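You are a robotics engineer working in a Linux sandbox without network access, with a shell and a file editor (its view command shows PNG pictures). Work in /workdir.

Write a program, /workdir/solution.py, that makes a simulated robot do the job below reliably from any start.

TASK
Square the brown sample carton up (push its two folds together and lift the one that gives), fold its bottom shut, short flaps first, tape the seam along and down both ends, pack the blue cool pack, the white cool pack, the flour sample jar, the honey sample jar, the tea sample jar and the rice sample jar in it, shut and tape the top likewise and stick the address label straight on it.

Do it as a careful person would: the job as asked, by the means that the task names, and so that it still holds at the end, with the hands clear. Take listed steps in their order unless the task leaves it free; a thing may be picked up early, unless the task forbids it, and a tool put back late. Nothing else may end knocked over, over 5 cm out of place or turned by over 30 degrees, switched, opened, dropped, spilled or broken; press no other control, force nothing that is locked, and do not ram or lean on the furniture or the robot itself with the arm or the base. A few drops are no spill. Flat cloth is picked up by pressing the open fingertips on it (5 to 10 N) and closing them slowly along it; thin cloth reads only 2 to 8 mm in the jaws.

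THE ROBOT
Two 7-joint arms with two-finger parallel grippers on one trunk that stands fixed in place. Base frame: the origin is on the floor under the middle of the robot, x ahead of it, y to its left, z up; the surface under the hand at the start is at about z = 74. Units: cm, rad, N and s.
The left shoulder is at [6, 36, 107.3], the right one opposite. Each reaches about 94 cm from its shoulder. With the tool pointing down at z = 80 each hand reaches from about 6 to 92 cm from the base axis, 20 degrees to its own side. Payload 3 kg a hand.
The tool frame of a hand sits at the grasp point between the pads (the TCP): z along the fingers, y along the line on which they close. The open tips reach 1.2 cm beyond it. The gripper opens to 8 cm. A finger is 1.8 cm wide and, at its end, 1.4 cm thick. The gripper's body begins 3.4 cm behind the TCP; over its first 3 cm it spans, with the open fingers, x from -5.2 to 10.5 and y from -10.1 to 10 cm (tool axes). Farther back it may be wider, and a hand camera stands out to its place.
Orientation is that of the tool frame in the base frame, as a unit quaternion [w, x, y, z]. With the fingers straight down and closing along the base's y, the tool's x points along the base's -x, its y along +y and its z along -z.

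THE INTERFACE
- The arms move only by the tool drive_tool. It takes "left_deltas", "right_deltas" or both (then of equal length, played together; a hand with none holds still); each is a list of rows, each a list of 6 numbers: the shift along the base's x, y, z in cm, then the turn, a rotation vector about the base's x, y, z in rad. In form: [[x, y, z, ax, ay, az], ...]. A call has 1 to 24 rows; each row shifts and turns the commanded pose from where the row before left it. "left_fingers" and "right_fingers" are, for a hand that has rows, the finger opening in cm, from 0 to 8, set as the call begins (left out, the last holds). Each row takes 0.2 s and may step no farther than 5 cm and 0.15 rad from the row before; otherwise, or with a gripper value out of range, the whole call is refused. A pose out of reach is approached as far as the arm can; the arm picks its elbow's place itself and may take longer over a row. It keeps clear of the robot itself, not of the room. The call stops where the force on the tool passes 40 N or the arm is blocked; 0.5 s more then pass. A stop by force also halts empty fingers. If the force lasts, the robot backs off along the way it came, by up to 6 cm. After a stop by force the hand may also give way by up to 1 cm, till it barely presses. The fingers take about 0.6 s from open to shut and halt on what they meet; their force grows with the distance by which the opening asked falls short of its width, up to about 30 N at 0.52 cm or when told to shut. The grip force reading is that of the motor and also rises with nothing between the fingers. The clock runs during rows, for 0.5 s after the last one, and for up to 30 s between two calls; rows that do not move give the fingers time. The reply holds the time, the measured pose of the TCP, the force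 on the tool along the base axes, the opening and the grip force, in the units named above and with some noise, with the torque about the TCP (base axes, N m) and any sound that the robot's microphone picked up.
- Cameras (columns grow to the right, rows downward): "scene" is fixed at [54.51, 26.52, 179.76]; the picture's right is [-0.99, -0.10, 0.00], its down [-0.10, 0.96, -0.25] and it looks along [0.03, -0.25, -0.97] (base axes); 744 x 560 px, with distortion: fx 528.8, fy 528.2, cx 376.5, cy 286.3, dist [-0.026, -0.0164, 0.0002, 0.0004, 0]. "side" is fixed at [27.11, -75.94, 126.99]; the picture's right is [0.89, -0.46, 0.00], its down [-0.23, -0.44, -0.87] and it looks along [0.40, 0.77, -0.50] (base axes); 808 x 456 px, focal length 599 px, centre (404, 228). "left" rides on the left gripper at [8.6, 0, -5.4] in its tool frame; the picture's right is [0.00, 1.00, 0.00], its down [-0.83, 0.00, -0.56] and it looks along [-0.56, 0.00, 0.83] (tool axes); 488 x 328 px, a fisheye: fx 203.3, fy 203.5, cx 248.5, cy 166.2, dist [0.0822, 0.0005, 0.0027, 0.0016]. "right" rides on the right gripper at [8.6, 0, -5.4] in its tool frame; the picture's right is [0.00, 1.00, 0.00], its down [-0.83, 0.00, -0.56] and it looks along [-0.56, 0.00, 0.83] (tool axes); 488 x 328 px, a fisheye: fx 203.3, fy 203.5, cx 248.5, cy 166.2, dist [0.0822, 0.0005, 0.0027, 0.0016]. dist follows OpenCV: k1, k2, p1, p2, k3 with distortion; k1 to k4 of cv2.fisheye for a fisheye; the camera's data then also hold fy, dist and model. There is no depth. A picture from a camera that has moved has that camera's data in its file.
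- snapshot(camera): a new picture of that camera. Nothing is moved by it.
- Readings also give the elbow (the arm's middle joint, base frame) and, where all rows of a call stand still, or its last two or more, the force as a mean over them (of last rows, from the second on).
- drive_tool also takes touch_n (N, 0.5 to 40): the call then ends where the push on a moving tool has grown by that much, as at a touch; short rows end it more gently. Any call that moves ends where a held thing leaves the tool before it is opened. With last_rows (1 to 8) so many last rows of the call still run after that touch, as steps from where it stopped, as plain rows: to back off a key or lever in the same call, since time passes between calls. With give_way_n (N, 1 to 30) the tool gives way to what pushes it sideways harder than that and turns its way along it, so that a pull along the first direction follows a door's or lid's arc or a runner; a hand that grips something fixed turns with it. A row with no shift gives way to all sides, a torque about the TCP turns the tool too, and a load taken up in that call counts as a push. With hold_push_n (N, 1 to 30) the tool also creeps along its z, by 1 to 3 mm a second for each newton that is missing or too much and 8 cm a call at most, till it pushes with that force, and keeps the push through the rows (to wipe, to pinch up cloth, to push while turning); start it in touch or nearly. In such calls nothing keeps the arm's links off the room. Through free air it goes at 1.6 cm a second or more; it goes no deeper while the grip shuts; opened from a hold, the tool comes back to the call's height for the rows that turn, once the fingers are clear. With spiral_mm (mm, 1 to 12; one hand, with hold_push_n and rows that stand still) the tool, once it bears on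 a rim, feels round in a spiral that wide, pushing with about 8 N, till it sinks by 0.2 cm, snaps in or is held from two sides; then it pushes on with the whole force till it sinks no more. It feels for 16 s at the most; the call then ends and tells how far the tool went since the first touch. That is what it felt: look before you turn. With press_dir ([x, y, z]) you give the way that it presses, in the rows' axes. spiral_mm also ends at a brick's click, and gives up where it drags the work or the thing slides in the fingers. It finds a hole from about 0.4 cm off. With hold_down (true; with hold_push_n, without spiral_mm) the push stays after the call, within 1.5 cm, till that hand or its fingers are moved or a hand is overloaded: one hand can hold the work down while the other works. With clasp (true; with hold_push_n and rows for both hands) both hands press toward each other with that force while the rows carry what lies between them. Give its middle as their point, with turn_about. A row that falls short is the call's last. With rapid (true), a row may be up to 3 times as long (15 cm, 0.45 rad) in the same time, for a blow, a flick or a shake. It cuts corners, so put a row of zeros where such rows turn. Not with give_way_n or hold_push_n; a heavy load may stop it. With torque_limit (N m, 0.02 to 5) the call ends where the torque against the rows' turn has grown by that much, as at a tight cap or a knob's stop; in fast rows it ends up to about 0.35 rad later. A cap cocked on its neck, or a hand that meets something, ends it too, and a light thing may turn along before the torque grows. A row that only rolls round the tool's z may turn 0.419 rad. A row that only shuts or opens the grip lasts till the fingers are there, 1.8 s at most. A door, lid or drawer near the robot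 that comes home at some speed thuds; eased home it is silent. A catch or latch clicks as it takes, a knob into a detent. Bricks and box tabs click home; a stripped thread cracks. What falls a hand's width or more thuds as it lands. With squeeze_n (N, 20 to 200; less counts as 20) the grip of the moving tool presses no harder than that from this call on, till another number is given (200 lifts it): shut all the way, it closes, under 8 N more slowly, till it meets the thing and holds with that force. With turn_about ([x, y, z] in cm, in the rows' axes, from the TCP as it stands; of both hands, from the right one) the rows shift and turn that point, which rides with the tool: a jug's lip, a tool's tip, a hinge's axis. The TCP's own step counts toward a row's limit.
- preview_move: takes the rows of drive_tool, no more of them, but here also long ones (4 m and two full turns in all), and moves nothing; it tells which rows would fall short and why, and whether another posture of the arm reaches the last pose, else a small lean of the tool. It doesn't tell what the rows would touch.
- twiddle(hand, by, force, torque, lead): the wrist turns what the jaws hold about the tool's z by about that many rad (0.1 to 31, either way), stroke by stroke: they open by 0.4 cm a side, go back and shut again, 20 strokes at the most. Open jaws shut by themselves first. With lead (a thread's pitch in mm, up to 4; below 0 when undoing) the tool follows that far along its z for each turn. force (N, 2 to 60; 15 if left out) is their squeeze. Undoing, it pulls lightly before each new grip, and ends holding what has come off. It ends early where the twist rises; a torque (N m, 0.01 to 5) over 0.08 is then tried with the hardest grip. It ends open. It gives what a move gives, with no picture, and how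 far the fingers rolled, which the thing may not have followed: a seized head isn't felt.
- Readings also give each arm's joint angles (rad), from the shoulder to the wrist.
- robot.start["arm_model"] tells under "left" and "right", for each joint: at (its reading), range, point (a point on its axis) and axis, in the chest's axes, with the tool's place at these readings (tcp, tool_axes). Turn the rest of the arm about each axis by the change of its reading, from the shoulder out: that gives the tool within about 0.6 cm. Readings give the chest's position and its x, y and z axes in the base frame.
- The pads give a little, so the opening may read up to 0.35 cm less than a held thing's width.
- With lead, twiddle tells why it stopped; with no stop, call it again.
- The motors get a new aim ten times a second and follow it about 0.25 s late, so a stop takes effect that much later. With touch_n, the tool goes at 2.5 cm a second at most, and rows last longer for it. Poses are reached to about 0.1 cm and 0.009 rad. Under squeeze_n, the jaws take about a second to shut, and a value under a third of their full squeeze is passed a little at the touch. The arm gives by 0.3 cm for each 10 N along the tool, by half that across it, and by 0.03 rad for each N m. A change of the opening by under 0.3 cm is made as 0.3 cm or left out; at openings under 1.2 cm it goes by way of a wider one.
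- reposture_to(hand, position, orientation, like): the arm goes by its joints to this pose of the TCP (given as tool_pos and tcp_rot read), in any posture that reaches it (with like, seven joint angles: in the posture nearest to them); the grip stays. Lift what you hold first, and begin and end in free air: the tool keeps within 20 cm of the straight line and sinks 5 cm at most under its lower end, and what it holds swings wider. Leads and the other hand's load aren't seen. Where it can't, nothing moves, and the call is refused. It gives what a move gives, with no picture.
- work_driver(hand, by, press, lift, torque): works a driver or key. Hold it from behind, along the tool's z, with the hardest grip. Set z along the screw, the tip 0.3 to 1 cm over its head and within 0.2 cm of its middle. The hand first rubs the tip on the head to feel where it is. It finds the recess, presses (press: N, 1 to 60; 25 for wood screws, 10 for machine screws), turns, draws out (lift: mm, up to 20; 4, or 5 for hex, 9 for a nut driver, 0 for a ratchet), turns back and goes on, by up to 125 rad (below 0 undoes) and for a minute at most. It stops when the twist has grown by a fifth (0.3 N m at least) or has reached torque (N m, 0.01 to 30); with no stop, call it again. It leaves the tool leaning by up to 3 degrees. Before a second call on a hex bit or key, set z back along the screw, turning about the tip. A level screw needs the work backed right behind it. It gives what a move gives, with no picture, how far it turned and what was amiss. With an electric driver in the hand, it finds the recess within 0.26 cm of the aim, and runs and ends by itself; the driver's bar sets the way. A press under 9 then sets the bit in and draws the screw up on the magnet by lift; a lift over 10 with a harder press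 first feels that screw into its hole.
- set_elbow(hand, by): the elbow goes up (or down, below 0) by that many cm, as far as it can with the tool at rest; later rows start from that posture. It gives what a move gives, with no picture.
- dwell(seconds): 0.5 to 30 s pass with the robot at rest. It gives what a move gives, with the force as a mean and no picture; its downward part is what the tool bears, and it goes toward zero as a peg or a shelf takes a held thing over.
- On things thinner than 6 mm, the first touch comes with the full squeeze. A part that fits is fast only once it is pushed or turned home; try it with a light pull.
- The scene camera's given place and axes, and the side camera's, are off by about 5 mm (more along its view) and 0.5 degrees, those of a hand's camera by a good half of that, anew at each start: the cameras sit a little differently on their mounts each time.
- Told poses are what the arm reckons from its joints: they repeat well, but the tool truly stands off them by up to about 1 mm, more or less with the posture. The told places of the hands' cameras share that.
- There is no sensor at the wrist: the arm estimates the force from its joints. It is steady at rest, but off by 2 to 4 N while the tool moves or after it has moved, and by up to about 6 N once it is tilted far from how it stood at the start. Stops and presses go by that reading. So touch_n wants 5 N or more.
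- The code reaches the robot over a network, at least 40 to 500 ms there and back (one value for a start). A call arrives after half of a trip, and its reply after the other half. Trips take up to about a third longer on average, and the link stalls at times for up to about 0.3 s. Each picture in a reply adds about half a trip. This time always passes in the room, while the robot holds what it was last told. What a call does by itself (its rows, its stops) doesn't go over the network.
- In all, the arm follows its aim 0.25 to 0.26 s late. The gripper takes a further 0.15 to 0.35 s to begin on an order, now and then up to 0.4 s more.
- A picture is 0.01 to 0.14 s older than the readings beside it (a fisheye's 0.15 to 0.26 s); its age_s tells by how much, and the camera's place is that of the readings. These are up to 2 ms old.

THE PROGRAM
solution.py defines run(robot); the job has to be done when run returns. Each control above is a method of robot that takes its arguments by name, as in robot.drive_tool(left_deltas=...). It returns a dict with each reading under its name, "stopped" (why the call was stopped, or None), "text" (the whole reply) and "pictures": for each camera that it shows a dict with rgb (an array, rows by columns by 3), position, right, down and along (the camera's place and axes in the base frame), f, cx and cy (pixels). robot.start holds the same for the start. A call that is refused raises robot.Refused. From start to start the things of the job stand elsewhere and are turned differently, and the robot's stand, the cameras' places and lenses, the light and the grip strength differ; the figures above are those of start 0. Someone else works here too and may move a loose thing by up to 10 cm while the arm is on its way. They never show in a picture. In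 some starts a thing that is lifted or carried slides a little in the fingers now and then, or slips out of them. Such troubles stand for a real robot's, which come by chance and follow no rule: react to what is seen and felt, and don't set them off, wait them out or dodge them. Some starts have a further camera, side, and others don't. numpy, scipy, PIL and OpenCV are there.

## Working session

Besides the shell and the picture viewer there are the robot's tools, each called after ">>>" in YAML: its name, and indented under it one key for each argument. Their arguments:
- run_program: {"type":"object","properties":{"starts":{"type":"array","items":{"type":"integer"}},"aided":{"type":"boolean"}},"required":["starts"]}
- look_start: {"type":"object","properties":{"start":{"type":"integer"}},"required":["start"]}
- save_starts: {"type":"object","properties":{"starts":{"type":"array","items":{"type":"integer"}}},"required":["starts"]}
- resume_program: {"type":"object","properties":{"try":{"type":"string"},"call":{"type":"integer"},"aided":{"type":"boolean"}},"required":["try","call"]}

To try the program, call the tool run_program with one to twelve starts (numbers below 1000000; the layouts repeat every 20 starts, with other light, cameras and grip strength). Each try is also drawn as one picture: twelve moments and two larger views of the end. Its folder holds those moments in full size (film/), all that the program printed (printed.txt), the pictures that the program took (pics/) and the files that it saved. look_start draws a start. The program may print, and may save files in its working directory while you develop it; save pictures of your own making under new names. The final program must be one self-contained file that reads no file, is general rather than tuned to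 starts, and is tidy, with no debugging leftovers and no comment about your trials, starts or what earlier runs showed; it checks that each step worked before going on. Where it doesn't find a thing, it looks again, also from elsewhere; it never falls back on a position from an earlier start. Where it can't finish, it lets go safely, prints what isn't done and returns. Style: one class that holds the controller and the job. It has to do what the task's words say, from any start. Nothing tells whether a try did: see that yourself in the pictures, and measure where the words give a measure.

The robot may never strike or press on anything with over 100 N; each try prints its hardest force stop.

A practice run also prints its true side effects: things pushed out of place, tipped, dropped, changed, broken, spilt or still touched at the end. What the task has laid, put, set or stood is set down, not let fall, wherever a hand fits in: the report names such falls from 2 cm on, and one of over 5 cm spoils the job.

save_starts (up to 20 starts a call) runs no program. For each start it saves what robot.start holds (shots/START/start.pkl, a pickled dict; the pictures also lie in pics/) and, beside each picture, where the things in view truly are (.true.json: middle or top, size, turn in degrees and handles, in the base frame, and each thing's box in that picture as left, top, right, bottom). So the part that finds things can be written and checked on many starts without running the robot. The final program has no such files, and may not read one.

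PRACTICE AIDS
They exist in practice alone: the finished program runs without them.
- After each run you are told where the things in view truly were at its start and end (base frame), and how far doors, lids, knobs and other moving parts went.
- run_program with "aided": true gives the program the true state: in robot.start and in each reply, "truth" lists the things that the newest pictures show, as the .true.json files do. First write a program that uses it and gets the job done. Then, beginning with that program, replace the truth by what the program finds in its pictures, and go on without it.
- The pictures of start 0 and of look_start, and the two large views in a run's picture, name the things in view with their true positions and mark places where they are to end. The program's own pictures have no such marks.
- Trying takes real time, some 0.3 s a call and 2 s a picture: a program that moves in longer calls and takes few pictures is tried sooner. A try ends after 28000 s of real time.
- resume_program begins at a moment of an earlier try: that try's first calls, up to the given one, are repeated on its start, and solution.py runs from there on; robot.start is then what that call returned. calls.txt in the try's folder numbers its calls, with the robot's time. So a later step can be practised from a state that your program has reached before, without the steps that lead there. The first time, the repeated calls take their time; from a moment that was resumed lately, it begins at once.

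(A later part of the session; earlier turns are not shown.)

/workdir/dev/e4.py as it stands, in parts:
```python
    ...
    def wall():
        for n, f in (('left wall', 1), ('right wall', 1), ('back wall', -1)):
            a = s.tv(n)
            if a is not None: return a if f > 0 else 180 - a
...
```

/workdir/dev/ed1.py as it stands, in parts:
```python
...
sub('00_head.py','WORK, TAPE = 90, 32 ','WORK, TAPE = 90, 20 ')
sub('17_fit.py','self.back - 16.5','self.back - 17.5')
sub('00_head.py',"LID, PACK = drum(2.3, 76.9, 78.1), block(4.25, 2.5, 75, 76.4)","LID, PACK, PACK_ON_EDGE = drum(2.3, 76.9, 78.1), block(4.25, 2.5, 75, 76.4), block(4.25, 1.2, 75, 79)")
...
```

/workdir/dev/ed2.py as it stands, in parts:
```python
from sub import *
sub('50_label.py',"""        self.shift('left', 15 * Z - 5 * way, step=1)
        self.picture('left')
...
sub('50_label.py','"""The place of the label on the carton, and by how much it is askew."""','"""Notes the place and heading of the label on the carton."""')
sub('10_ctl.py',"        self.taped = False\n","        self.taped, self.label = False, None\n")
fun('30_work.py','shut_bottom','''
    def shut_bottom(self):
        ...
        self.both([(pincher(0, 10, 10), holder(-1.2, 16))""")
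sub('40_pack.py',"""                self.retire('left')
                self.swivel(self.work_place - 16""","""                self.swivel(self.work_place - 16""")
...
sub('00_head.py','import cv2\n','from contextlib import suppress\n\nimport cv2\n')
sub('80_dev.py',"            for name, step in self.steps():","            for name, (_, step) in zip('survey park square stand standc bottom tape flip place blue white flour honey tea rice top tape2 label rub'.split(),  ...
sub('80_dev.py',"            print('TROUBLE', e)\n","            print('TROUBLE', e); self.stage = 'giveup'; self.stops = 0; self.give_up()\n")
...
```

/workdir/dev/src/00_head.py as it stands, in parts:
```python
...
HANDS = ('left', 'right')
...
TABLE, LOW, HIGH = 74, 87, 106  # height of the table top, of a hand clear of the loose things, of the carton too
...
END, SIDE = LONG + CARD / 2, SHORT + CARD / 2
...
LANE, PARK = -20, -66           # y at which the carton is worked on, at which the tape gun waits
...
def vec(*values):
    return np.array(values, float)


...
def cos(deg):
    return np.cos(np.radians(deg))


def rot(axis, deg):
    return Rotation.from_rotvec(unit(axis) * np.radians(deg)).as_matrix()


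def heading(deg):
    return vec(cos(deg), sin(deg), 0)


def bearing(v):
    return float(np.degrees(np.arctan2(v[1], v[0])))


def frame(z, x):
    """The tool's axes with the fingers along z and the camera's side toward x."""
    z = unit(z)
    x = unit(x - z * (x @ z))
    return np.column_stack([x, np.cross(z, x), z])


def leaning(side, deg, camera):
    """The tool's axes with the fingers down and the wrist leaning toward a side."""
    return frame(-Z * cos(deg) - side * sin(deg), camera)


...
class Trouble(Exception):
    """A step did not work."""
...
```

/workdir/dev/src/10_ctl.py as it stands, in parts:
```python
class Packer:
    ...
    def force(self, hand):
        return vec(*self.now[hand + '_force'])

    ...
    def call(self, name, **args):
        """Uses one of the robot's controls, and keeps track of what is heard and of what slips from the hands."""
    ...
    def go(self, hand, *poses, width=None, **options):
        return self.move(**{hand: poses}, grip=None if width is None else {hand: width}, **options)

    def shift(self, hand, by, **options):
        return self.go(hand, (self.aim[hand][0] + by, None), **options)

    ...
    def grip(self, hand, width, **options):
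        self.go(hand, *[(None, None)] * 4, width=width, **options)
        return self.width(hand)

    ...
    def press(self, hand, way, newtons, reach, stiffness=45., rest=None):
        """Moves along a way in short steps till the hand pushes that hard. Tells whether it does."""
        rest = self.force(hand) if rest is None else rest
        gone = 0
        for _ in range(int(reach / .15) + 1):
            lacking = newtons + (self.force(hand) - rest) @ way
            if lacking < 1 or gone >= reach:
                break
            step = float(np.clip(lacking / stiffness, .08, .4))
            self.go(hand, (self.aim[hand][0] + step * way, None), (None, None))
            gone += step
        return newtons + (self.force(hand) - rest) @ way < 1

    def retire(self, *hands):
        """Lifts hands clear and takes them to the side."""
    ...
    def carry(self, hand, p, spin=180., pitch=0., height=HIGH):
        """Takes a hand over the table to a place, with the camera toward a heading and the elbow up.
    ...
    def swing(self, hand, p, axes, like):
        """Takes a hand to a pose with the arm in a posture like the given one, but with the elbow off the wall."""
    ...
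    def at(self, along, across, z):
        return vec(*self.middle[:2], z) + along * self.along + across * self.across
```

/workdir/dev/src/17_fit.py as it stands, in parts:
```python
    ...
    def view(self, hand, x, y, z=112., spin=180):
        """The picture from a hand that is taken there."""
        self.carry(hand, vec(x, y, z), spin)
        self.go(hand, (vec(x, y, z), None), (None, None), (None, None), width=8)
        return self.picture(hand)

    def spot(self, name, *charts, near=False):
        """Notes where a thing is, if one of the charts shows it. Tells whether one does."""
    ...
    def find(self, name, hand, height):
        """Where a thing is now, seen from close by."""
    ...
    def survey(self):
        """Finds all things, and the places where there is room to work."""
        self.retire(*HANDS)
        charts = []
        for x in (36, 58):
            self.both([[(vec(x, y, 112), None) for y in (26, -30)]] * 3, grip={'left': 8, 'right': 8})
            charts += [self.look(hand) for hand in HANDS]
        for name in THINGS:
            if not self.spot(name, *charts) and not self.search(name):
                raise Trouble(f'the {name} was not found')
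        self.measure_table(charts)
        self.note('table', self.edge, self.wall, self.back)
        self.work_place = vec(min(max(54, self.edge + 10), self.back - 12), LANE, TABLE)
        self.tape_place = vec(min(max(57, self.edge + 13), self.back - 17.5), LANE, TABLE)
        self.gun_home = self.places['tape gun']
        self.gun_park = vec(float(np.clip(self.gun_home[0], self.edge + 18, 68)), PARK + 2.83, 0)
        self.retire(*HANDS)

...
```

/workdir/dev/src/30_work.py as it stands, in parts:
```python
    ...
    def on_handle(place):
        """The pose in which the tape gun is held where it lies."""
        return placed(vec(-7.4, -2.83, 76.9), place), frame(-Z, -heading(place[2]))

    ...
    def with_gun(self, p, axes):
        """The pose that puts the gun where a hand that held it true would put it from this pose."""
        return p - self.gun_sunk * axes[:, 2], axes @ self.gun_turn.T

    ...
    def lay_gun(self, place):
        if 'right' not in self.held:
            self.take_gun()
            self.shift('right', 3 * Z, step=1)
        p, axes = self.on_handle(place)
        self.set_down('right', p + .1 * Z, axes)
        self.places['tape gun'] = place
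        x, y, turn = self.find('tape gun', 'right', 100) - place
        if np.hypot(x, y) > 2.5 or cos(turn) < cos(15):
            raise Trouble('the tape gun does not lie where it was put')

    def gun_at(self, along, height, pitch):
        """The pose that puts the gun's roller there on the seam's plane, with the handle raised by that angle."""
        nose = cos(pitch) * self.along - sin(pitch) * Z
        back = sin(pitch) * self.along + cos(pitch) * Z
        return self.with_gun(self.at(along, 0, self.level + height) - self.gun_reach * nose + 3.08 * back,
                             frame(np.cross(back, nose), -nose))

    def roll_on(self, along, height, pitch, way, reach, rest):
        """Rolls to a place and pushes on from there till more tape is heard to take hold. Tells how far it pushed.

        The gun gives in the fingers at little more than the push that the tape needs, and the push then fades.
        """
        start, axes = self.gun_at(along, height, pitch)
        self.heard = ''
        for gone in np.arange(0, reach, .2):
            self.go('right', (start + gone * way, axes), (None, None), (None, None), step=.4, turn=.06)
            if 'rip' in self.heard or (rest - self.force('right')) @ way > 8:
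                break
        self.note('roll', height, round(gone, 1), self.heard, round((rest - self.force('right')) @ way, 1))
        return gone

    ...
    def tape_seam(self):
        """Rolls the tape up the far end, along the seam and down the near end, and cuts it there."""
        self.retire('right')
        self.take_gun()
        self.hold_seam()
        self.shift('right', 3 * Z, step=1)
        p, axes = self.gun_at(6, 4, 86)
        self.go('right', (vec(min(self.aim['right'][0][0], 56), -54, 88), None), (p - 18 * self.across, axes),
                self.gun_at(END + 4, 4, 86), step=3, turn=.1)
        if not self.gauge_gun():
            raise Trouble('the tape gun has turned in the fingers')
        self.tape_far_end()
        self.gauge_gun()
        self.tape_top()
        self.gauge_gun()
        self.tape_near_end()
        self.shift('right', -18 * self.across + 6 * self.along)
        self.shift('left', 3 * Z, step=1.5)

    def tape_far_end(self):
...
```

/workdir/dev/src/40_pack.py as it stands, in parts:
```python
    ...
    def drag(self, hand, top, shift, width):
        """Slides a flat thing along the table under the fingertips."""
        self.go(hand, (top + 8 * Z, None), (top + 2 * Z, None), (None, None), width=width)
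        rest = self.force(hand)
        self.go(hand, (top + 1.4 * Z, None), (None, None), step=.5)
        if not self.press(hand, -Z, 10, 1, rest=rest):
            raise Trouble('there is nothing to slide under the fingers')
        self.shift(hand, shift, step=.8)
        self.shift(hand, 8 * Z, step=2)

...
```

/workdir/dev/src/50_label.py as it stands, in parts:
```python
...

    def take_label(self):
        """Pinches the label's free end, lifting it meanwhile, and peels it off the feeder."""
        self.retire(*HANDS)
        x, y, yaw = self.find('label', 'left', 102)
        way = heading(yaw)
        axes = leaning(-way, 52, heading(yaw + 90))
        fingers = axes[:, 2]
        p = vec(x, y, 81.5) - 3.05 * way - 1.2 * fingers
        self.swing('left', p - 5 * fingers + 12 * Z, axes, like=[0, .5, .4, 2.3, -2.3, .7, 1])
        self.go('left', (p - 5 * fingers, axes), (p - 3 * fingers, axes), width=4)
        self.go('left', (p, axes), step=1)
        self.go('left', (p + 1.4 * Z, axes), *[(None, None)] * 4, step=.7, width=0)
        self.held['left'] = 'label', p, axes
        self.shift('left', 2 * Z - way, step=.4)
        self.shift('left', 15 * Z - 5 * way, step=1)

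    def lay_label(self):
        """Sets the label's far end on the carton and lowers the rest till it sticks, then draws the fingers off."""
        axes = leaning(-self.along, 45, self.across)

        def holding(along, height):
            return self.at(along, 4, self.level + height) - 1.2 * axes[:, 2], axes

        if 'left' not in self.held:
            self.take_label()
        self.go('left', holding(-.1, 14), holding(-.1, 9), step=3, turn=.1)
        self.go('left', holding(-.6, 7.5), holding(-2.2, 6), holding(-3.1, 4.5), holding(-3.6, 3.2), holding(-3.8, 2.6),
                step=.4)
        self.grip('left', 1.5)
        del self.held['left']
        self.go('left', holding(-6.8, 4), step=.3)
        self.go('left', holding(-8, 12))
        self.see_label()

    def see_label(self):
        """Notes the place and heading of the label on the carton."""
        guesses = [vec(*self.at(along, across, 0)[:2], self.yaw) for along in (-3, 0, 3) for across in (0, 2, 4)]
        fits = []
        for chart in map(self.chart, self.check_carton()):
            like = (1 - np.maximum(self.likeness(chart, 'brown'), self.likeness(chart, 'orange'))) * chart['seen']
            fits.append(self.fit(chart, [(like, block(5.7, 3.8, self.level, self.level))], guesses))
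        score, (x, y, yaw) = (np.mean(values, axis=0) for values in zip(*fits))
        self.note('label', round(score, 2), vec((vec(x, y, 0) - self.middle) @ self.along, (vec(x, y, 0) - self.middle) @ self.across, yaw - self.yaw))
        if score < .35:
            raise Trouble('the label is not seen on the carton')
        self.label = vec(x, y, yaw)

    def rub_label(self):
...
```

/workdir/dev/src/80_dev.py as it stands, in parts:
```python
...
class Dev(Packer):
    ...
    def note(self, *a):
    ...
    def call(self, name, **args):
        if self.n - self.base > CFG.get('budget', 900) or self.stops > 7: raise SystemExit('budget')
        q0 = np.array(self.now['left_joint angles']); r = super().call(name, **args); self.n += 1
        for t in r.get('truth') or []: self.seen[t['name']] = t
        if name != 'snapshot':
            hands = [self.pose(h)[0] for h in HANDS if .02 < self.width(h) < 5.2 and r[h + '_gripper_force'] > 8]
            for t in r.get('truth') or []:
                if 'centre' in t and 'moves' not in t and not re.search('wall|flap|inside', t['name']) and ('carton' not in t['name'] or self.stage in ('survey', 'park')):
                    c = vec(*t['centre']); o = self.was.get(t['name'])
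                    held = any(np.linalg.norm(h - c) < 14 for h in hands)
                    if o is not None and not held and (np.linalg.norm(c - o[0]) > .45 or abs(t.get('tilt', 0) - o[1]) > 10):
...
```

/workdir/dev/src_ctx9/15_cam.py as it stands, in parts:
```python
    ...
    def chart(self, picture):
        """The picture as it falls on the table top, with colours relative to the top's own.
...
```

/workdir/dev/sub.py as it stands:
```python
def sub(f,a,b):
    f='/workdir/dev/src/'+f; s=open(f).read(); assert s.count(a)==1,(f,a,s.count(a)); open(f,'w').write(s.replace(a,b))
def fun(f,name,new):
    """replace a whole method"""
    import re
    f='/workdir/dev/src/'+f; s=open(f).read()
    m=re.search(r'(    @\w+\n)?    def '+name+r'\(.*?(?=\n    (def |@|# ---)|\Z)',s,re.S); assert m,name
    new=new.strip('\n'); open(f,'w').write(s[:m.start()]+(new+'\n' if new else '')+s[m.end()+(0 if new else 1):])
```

```bash
cd /workdir/dev; cat > ed3.py <<'E'
from sub import *
sub('10_ctl.py',"for _ in range(int(reach / .15) + 1):","for _ in range(int(reach / .08) + 1):")
sub('40_pack.py',"self.press(hand, -Z, 10, 1, rest=rest)","self.press(hand, -Z, 10, 1, stiffness=130, rest=rest)")
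sub('17_fit.py',"""        self.tape_place = vec(min(max(57, self.edge + 13), self.back - 17.5), LANE, TABLE)
""","""        x = min(max(57, self.edge + 13), self.back - 17.5)
        self.tape_place = vec(x, LANE + np.interp(x, [48.5, 57], [8, 0]), TABLE)  # the gun has to pass the right shoulder
""")
sub('30_work.py',"""        self.shift('right', 3 * Z, step=1)
        p, axes = self.gun_at(6, 4, 86)
        self.go('right', (vec(min(self.aim['right'][0][0], 56), -54, 88), None), (p - 18 * self.across, axes),
                self.gun_at(END + 4, 4, 86), step=3, turn=.1)""","""        self.shift('right', 2.7 * Z, step=1)
        p, axes = self.gun_at(6, 4, 86)
        self.go('right', self.gun_beside(0), self.gun_beside(90), (p - 18 * self.across, axes), self.gun_at(END + 4, 4, 86),
                step=3, turn=.1)""")
sub('30_work.py',"""        self.shift('right', -18 * self.across + 6 * self.along)
        self.shift('left', 3 * Z, step=1.5)
""","""        self.shift('right', -18 * self.across + 6 * self.along)
        self.shift('left', 3 * Z, step=1.5)
""")
sub('30_work.py',"""    def roll_on(self,""","""    def gun_beside(self, roll):
        \"\"\"The pose just over the table beside the carton in which the gun is rolled that far from lying to standing.\"\"\"
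        return self.with_gun(vec(self.middle[0] - 5, -53, 79.8 + .08 * roll), rot(self.along, roll) @ frame(-Z, -self.along))

    def roll_on(self,""")
sub('30_work.py',"""            self.shift('right', 3 * Z, step=1)
        p, axes = self.on_handle(place)
""","""            self.shift('right', 3 * Z, step=1)
        else:
            self.go('right', self.gun_beside(90), self.gun_beside(0), step=3, turn=.1)
        p, axes = self.on_handle(place)
""")
fun('50_label.py','take_label','''
    def take_label(self):
        """Pinches the label's free end, lifting it meanwhile, and peels it off the feeder.

        The hand's camera is on the side that keeps the elbow off the wall.
        """
        self.retire(*HANDS)
        x, y, _ = self.find('label', 'left', 102)
        seen = [self.places['label'] for spin in (180, 0)
                if self.spot('label', self.chart(self.view('left', x - 3 * cos(spin), y, 102, spin)), near=True)]
        x, y, yaw = np.mean(seen or [self.places['label']], axis=0)
        self.note('spot', 'label', 1, vec(x, y, yaw), None)
        way, side = heading(yaw), 1 if yaw > bearing(vec(x - 6, y - 36)) else -1
        axes = leaning(-way, 52, heading(yaw + 90 * side))
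        fingers = axes[:, 2]
        p = vec(x, y, 81.5) - 3.25 * way - 1.2 * fingers
        self.carry('left', p, 180 - 90 * side if side > 0 else 270)
        self.swing('left', p - 5 * fingers + 12 * Z, axes, like=[0, .5, .4 * side, 2.3, -2.3 * side, .7, side])
        self.go('left', (p - 5 * fingers, axes), (p - 3 * fingers, axes), width=4)
        self.go('left', (p, axes), step=1)
        self.go('left', (p + 1.4 * Z, axes), *[(None, None)] * 4, step=.7, width=0)
        self.held['left'] = 'label', p, axes
        self.shift('left', 2 * Z - way, step=.4)
        self.shift('left', 15 * Z - 5 * way, step=1)
''')
sub('50_label.py',"        self.carry('left', p, 180 - 90 * side if side > 0 else 270)\n","        self.carry('left', p, 180 - 90 * side)\n")
fun('50_label.py','lay_label','''
    def lay_label(self):
        """Sets the label's far end on the carton, where the right hand presses it on; then the left draws off it."""
        def holding(along, height):
            return self.at(along, 4, self.level + height) - 1.2 * axes[:, 2], axes

        def pressing(height):
            return self.at(3.9, 4, self.level + 1.2 + height), leaning(self.along, 8, self.along)

        if 'left' not in self.held:
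            self.take_label()
        _, _, taken = self.held['left']
        side = np.sign(taken[1, 0])
        axes = leaning(-self.along, 45, side * self.across)
        self.swing('left', *holding(-.1, 16), like=[-.6, .4, 0, 2, -1.2, .8, -1.4 + 1.57 * side])
        self.go('left', holding(-.1, 9), step=3)
        self.go('left', holding(-.6, 7.5), holding(-2.2, 6), holding(-3.1, 4.5), holding(-3.6, 3.2), holding(-3.8, 2.6),
                step=.4)
        self.carry('right', pressing(0)[0] + 8 * self.along, self.yaw + 360)
        self.go('right', (pressing(6)[0] + 3 * self.along, pressing(6)[1]), pressing(2), (None, None), width=0, step=2)
        rest = self.force('right')
        self.go('right', pressing(.3), (None, None), step=.4)
        if not self.press('right', -Z, 10, 1.5, rest=rest):
            raise Trouble('the carton is not under the right hand')
        self.grip('left', 1.5)
        del self.held['left']
        self.go('left', holding(-6.8, 4), step=.3)
        self.go('left', holding(-8, 12))
        self.go('right', pressing(2), step=.5)
        self.see_label()
''')
sub('80_dev.py',"r = super().call(name, **args); self.n += 1","self.n += 1; r = super().call(name, **args)")
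E
python3 ed3.py; ./b notruth budget=300 from=061_start116:label; ./b notruth budget=300 from=061_start114:label
```

```text
resume 061_start116 call 521
resume 061_start114 call 527
```

```bash
cd /workdir/dev; ls; wc -l src/*; cat b
```

```text
b
cam.py
e1.py
e2.py
e3.py
e4.py
e5.py
e6.py
e7.py
ed1.py
ed2.py
ed3.py
f1.py
g1.py
g2.py
g3.py
hdr.py
k1.py
k2.py
k3.py
kin.py
lay.py
lf
lg
lgs
lib0.py
mk.sh
mont.py
p1.py
p2.py
p2lib.py
p3.py
p3lib.py
p4.py
p5.py
p6.py
p7.py
sm
src
src_ctx8a
src_ctx9
sub.py
t.py
t1.py
t2.py
t3.py
t4.py
t5.py
t6.py
t7.py
t_ik.py
v1.py
v2.py
v3.py
v4.py
v5.py
v6.py
v7.py
vis.py
vw.py
x1.py
x9.py
x_label_ok.py
xe.py
xj.py
xs.py
xt.py
zf.py
  112 src/00_head.py
  203 src/10_ctl.py
   67 src/15_cam.py
  224 src/17_fit.py
  503 src/30_work.py
  229 src/40_pack.py
   89 src/50_label.py
   56 src/60_job.py
  105 src/80_dev.py
   16 src/82_truth.py
    2 src/89_run.py
 1606 total
#!/usr/bin/env python3
"""build solution.py: ./b [final] [notruth] [from=RUN:STAGE] [until=STAGE] [check=a,b] [x=extra.py]"""
import sys, glob, base64, pickle, py_compile
a = dict((x.split('=', 1) + [1])[:2] for x in sys.argv[1:])
fs = sorted(glob.glob('/workdir/dev/src/*.py')); num = lambda f: int(f.split('/')[-1][:2])
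src = ''.join(open(f).read() for f in fs if num(f) < 80)
if 'final' in a: src = src.rstrip() + '\n\n\ndef run(robot):\n    Packer(robot).run()\n'
else:
    cfg = {k: a[k] for k in ('until',) if k in a}; cfg['check'] = a.get('check', '').split(',')
    if 'rows' in a: cfg['rows'] = int(a['rows'])
    if 'budget' in a: cfg['budget'] = int(a['budget'])
    if 'from' in a:
        r, st = a['from'].split(':'); d = glob.glob(f'/workdir/runs/{r}*')[0]; raw = open(f'{d}/state_{st}.pkl', 'rb').read()
        cfg['state'] = base64.b64encode(raw).decode(); print('resume', d.split('/')[-1], 'call', pickle.loads(raw).get('n', 0))
    src += f'\nCFG = {cfg!r}\n' + open('/workdir/dev/src/80_dev.py').read()
    if 'notruth' not in a: src += open('/workdir/dev/src/82_truth.py').read()
    if 'x' in a: src += open('/workdir/dev/' + a['x']).read()
    src += open('/workdir/dev/src/89_run.py').read()
open('/workdir/solution.py', 'w').write(src); py_compile.compile('/workdir/solution.py', doraise=True)
```

```bash
cd /workdir/dev; cat src/00_head* src/10_ctl*
```

```text
"""Erects a flat carton, tapes its bottom, packs it, tapes its top and labels it. Units: cm, degrees, N."""
from contextlib import suppress

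import cv2
import numpy as np
from scipy import ndimage, optimize, stats
from scipy.spatial.transform import Rotation

X, Y, Z = np.eye(3)
HANDS = ('left', 'right')
ROWS = 24                       # the most that one call takes
TABLE, LOW, HIGH = 74, 87, 106  # height of the table top, of a hand clear of the loose things, of the carton too
LONG, SHORT = 12.2, 8.7         # from the carton's middle to the middle of an end wall, of a side wall
CARD, FLAP = .35, 8.6           # the card's thickness, a flap's length
END, SIDE = LONG + CARD / 2, SHORT + CARD / 2
BOTTOM_UP, TOP_UP = 92.9, 84.6  # height of the shut face with the carton upside down, upright
LANE, PARK = -20, -66           # y at which the carton is worked on, at which the tape gun waits
WORK, TAPE = 90, 20             # heading of the carton's long axis for packing, for taping
PACKING = (  # thing, lane, where along the carton it is set down, where its rim is then shoved to
    ('blue cool pack', -1, 2.5, 6.7), ('white cool pack', -1, -1.75, -6.7), ('flour sample jar', 1, 2.5, 7.15),
    ('honey sample jar', 1, 2.5, 2.5), ('tea sample jar', 1, -1.7, 0), ('rice sample jar', -1, 0, 0))
TINTS = {'brown': ((.26, .01, -.27), 16), 'orange': ((.52, 0, -.52), 12), 'red': ((.7, -.32, -.38), 12),
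         'yellow': ((.47, .2, -.67), 9), 'green': ((-.36, .44, -.08), 22), 'blue': ((-.3, -.02, .32), 20)}
WHITES = {'white': 1, 'pale': .9}  # brightness against the table's from which on a thing counts as such
CHART, CELL = ((14, 112), (-84, 66)), .2  # the stretch of the table top that is charted, and how finely


def vec(*values):
    return np.array(values, float)


def unit(v):
    return np.asarray(v, float) / np.linalg.norm(v)


def sin(deg):
    return np.sin(np.radians(deg))


def cos(deg):
    return np.cos(np.radians(deg))


def rot(axis, deg):
    return Rotation.from_rotvec(unit(axis) * np.radians(deg)).as_matrix()


def heading(deg):
    return vec(cos(deg), sin(deg), 0)


def bearing(v):
    return float(np.degrees(np.arctan2(v[1], v[0])))


def frame(z, x):
    """The tool's axes with the fingers along z and the camera's side toward x."""
    z = unit(z)
    x = unit(x - z * (x @ z))
    return np.column_stack([x, np.cross(z, x), z])


def leaning(side, deg, camera):
    """The tool's axes with the fingers down and the wrist leaning toward a side."""
    return frame(-Z * cos(deg) - side * sin(deg), camera)


def block(x, y, low, high):
    """The corners of a block of these half lengths, between two heights."""
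    return np.array([(i * x, j * y, z) for i in (-1, 1) for j in (-1, 1) for z in (low, high)])


def drum(radius, low, high):
    return np.array([radius * heading(angle) + z * Z for angle in range(0, 360, 20) for z in (low, high)])


def placed(points, pose):
    """The points of a shape that stands at x, y and heading."""
    return points @ np.array([heading(pose[2]), heading(pose[2] + 90), Z]) + vec(*pose[:2], 0)


LID, PACK, PACK_ON_EDGE = drum(2.3, 76.9, 78.1), block(4.25, 2.5, 75, 76.4), block(4.25, 1.2, 75, 79)
THINGS = {  # how well it has to fit, the headings to try, then the convex parts with their colours
    'flat carton': (.42, range(-90, 90, 15), ('brown', block(13.6, 20.55, 74.2, 75))),
    'tape gun': (.33, range(0, 360, 10), ('red', drum(3.3, 79.8, 79.8)), ('orange', drum(5.35, 74.6, 79.5)),
                 ('red', block(6.25, 1.1, 75.2, 78.6) - (12.8, 2.83, 0))),
    'label': (.45, range(-40, 41, 20), ('white', block(3.3, 3.8, 81.5, 81.5) + 1.65 * X),
              ('black', block(5.9, 6, 74.3, 81.4) + 3.35 * X)),
    'blue cool pack': (.47, range(0, 180, 20), ('blue', PACK)),
    'white cool pack': (.44, range(0, 180, 20), ('pale', PACK)),
    'flour sample jar': (.5, [0], ('red', LID)),
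    'honey sample jar': (.5, [0], ('yellow', LID)),
    'tea sample jar': (.5, [0], ('green', LID)),
    'rice sample jar': (.5, [0], ('black', LID)),
}
FEEDER = np.vstack([block(6.3, 6.3, 74, 81.5) + 3.35 * X, block(5.2, 4.1, 81.5, 81.5)])
GUN = np.vstack([drum(5.8, 74, 80), block(15.8, 1.8, 74, 80) - (3.7, 4.4, 0)])
BODIES = {'label': FEEDER, 'tape gun': GUN, 'flat carton': block(13.6, 20.55, 74, 75.2),
          **{name: drum(2.4, 74, 78.1) if 'jar' in name else block(4.25, 2.5, 74, 76.4) for name, *_ in PACKING}}
PALM = np.array([(x, y, -3.4) for x in (-2.2, 2.2) for y in np.linspace(-10.1, 10.1, 9)]  # the hand's underside
                + [(x, y, z) for x, z in ((-5.2, -4.5), (7.7, -4.9), (10.5, -4.9)) for y in (-1.8, 1.8)])
WRIST = drum(6.5, -15, -27)[::3]


class Trouble(Exception):
    """A step did not work."""


class Stuck(Exception):
    """A step did not work however often it was begun."""


class Packer:
    def __init__(self, robot):
        self.robot = robot
        self.now = robot.start
        self.aim = {hand: self.pose(hand) for hand in HANDS}
        self.arms, self.chest = robot.start['arm_model'], vec(*robot.start['chest position'])
        self.heard = ''
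        self.edge, self.back, self.wall = 22, 112, 53
        self.work_place = self.tape_place = self.gun_home = self.gun_park = None
        self.places = {}  # x, y and heading of the things on the table
        self.fallen = {}  # things that have slipped, with the tilt at which they lie
        self.held = {}    # for a hand, its load and the pose in which it took that
        self.middle, self.yaw, self.level = None, WORK, BOTTOM_UP
        self.shape = None  # the carton's half length, half width and height while it is a plain block
        self.floor = None  # the colours in the open carton at the last look
        self.taped, self.label = False, None
        self.gun_taken, self.gun_turn, self.gun_sunk, self.gun_reach = None, np.eye(3), 0, 0

    # ------------------------------------------------------------------ moving and feeling

    def pose(self, hand):
        w, x, y, z = self.now[hand + '_tcp_rot']
        return vec(*self.now[hand + '_tool_pos']), Rotation.from_quat([x, y, z, w]).as_matrix()

    def force(self, hand):
        return vec(*self.now[hand + '_force'])

    def width(self, hand):
        return self.now[hand + '_gripper_width']

    def call(self, name, **args):
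        """Uses one of the robot's controls, and keeps track of what is heard and of what slips from the hands."""
        try:
            reply = getattr(self.robot, name)(**args)
        except self.robot.Refused as refusal:
            raise Trouble(refusal) from None
        if 'left_tool_pos' in reply:
            self.now = reply
        self.heard += ''.join(line for line in reply['text'].splitlines() if line.startswith('heard'))
        for hand, (thing, *_) in list(self.held.items()):
            if f'{hand} hand): the held thing left' in reply['text'] or self.width(hand) < 1 and thing != 'label':
                del self.held[hand]
                if thing != 'label':
                    self.places[thing], self.fallen[thing] = vec(*self.pose(hand)[0][:2], self.places[thing][2]), 0
                raise Trouble(f'the {thing} has slipped')
        return reply

    def move(self, left=None, right=None, step=4., turn=.14, grip=None, roughly=False, **options):
        """Drives the hands through equally many poses; None in a pose keeps that part. Tells whether a touch ended it."""
        paths = {hand: path for hand, path in zip(HANDS, (left, right)) if path}
        rows, ends = {hand: [] for hand in paths}, {hand: [] for hand in paths}
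        last = dict(self.aim)
        for poses in zip(*paths.values()):
            legs = {}
            for hand, (p, axes) in zip(paths, poses):
                p0, axes0 = last[hand]
                last[hand] = (p0 if p is None else p, axes0 if axes is None else axes)
                legs[hand] = (p0, axes0, last[hand][0] - p0, Rotation.from_matrix(last[hand][1] @ axes0.T).as_rotvec())
            count = max(1, *(int(np.ceil(max(np.linalg.norm(shift) / step, np.linalg.norm(spin) / turn) - 1e-6))
                             for _, _, shift, spin in legs.values()))
            for hand, (p0, axes0, shift, spin) in legs.items():
                for k in range(1, count + 1):
                    rows[hand].append((np.r_[shift, spin] / count).tolist())
                    ends[hand].append((p0 + shift * k / count,
                                       Rotation.from_rotvec(spin * k / count).as_matrix() @ axes0))
        fingers = {hand + '_fingers': float(width) for hand, width in (grip or {}).items()}
        for first in range(0, len(next(iter(rows.values()))), ROWS):
            reply = self.call('drive_tool', **{hand + '_deltas': rows[hand][first:first + ROWS] for hand in paths},
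                              **fingers, **options)
            for hand in paths:
                self.aim[hand] = ends[hand][first:first + ROWS][-1]
            short = 'out of reach' in reply['text'] and any(
                np.linalg.norm(self.aim[hand][0] - self.pose(hand)[0]) > .6 for hand in paths)
            if reply['stopped'] or 'out of reach' in reply['text']:
                self.aim.update({hand: self.pose(hand) for hand in (HANDS if reply['stopped'] else paths)})
            if 'as much as was asked' in (reply['stopped'] or ''):
                return True
            if reply['stopped'] or short and not roughly:
                raise Trouble(reply['stopped'] or 'a pose is out of reach')
        return False

    def go(self, hand, *poses, width=None, **options):
        return self.move(**{hand: poses}, grip=None if width is None else {hand: width}, **options)

    def shift(self, hand, by, **options):
        return self.go(hand, (self.aim[hand][0] + by, None), **options)

    def both(self, poses, **options):
        return self.move([pair[0] for pair in poses], [pair[1] for pair in poses], **options)

    def grip(self, hand, width, **options):
        self.go(hand, *[(None, None)] * 4, width=width, **options)
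        return self.width(hand)

    def wait(self, seconds):
        self.call('dwell', seconds=seconds)

    def press(self, hand, way, newtons, reach, stiffness=45., rest=None):
        """Moves along a way in short steps till the hand pushes that hard. Tells whether it does."""
        rest = self.force(hand) if rest is None else rest
        gone = 0
        for _ in range(int(reach / .08) + 1):
            lacking = newtons + (self.force(hand) - rest) @ way
            if lacking < 1 or gone >= reach:
                break
            step = float(np.clip(lacking / stiffness, .08, .4))
            self.go(hand, (self.aim[hand][0] + step * way, None), (None, None))
            gone += step
        return newtons + (self.force(hand) - rest) @ way < 1

    def retire(self, *hands):
        """Lifts hands clear and takes them to the side."""
        rests = {hand: vec(48, 28 if hand == 'left' else -48, 110) for hand in hands}
        hands = [hand for hand in hands if np.linalg.norm(self.aim[hand][0] - rests[hand]) > 1]
        if any(self.aim[hand][0][2] < 109 for hand in hands):
            self.move(**{hand: [self.rise(hand, 110)] for hand in hands}, roughly=True)
        for hand in hands:
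            self.carry(hand, rests[hand])

    def carry(self, hand, p, spin=180., pitch=0., height=HIGH):
        """Takes a hand over the table to a place, with the camera toward a heading and the elbow up.

        In a plain move the elbow would drift sideways as the wrist turns, and there is a wall beside it.
        """
        if self.aim[hand][0][2] < height - .5:
            self.go(hand, self.rise(hand, height), roughly=True)
        side = 1 if hand == 'left' else -1
        inward = np.arctan2(36 - side * p[1], p[0] - 6)
        self.swing(hand, vec(p[0], p[1], max(p[2], height)), leaning(heading(spin), pitch, heading(spin)),
                   [inward, .2, 0, 2, 0, 1, inward + side * np.radians(spin - 180)])

    def swing(self, hand, p, axes, like):
        """Takes a hand to a pose with the arm in a posture like the given one, but with the elbow off the wall."""
        def misfit(joints):
            tcp, tool, outmost = self.arm(hand, joints)
            return np.r_[tcp - p, 30 * Rotation.from_matrix(tool @ axes.T).as_rotvec(), .2 * (joints - like),
                         max(outmost + 4 - self.wall, 0)]

        low, high = np.array(self.arms[hand]['range']).T + [[.06], [-.06]]
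        joints = optimize.least_squares(misfit, np.clip(like, low, high), bounds=(low, high), max_nfev=40).x
        reply = self.call('reposture_to', hand=hand, position=p.tolist(), like=joints.tolist(),
                          orientation=np.roll(Rotation.from_matrix(axes).as_quat(), 1).tolist())
        self.aim[hand] = self.pose(hand)
        if reply['stopped']:
            raise Trouble(reply['stopped'])

    def arm(self, hand, joints):
        """The tool's place and axes at these joint angles, and the greatest y that the elbow's housing reaches."""
        model = self.arms[hand]
        turn, shift, hinges = np.eye(3), self.chest, []
        for point, axis, change in zip(np.array(model['point']), np.array(model['axis']), joints - np.array(model['at'])):
            hinges.append((turn @ point + shift, turn @ axis))
            turn = turn @ rot(axis, np.degrees(change))
            shift = hinges[-1][0] - turn @ point
        elbow, axis = hinges[3]
        return turn @ model['tcp'] + shift, turn @ np.array(model['tool_axes']).T, elbow[1] + 7.2 * abs(axis[1]) + 6.3

    def rise(self, hand, z):
        """The pose of a hand, raised to at least that height."""
        p, axes = self.aim[hand]
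        return vec(p[0], p[1], max(p[2], z)), axes

    def set_down(self, hand, p, axes):
        """Lowers a hand's load toward a pose till it stands, and lets go of it."""
        z = self.aim[hand][0][2]
        self.go(hand, *[(vec(*p[:2], min(z, most)), axes) for most in (HIGH, p[2] + 8)], step=3, turn=.1)
        self.go(hand, (p, axes), step=.5, touch_n=14)
        self.grip(hand, min(self.width(hand) + 3, 8))
        del self.held[hand]
        self.shift(hand, 20 * Z)

    def let_go(self):
        """Takes the hands off the work, and puts back what they carry unless it sticks to them."""
        self.aim = {hand: self.pose(hand) for hand in HANDS}
        self.wait(2)
        for hand in HANDS[::-1]:
            if hand not in self.held:
                self.grip(hand, max(self.width(hand), 2.5), roughly=True)
            fingers = self.aim[hand][1][:, 2]
            taping = hand == 'right' and hand in self.held and fingers[2] > -.5
            self.shift(hand, -(18 if taping else 3) * fingers, step=1.5, roughly=True)
            self.go(hand, self.rise(hand, HIGH), roughly=True)
        for hand, (name, p, axes) in list(self.held.items()):
            if name != 'label':
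                self.carry(hand, p, bearing(axes[:, 0]) % 360)
                self.set_down(hand, p, axes)
        self.retire(*HANDS)

    # ------------------------------------------------------------------ the carton's frame

    @property
    def along(self):
        """The carton's long axis, toward its left or far end."""
        return heading(self.yaw)

    @property
    def across(self):
        """The carton's short axis, toward its near or left side."""
        return heading(self.yaw + 90)

    def at(self, along, across, z):
        return vec(*self.middle[:2], z) + along * self.along + across * self.across
```

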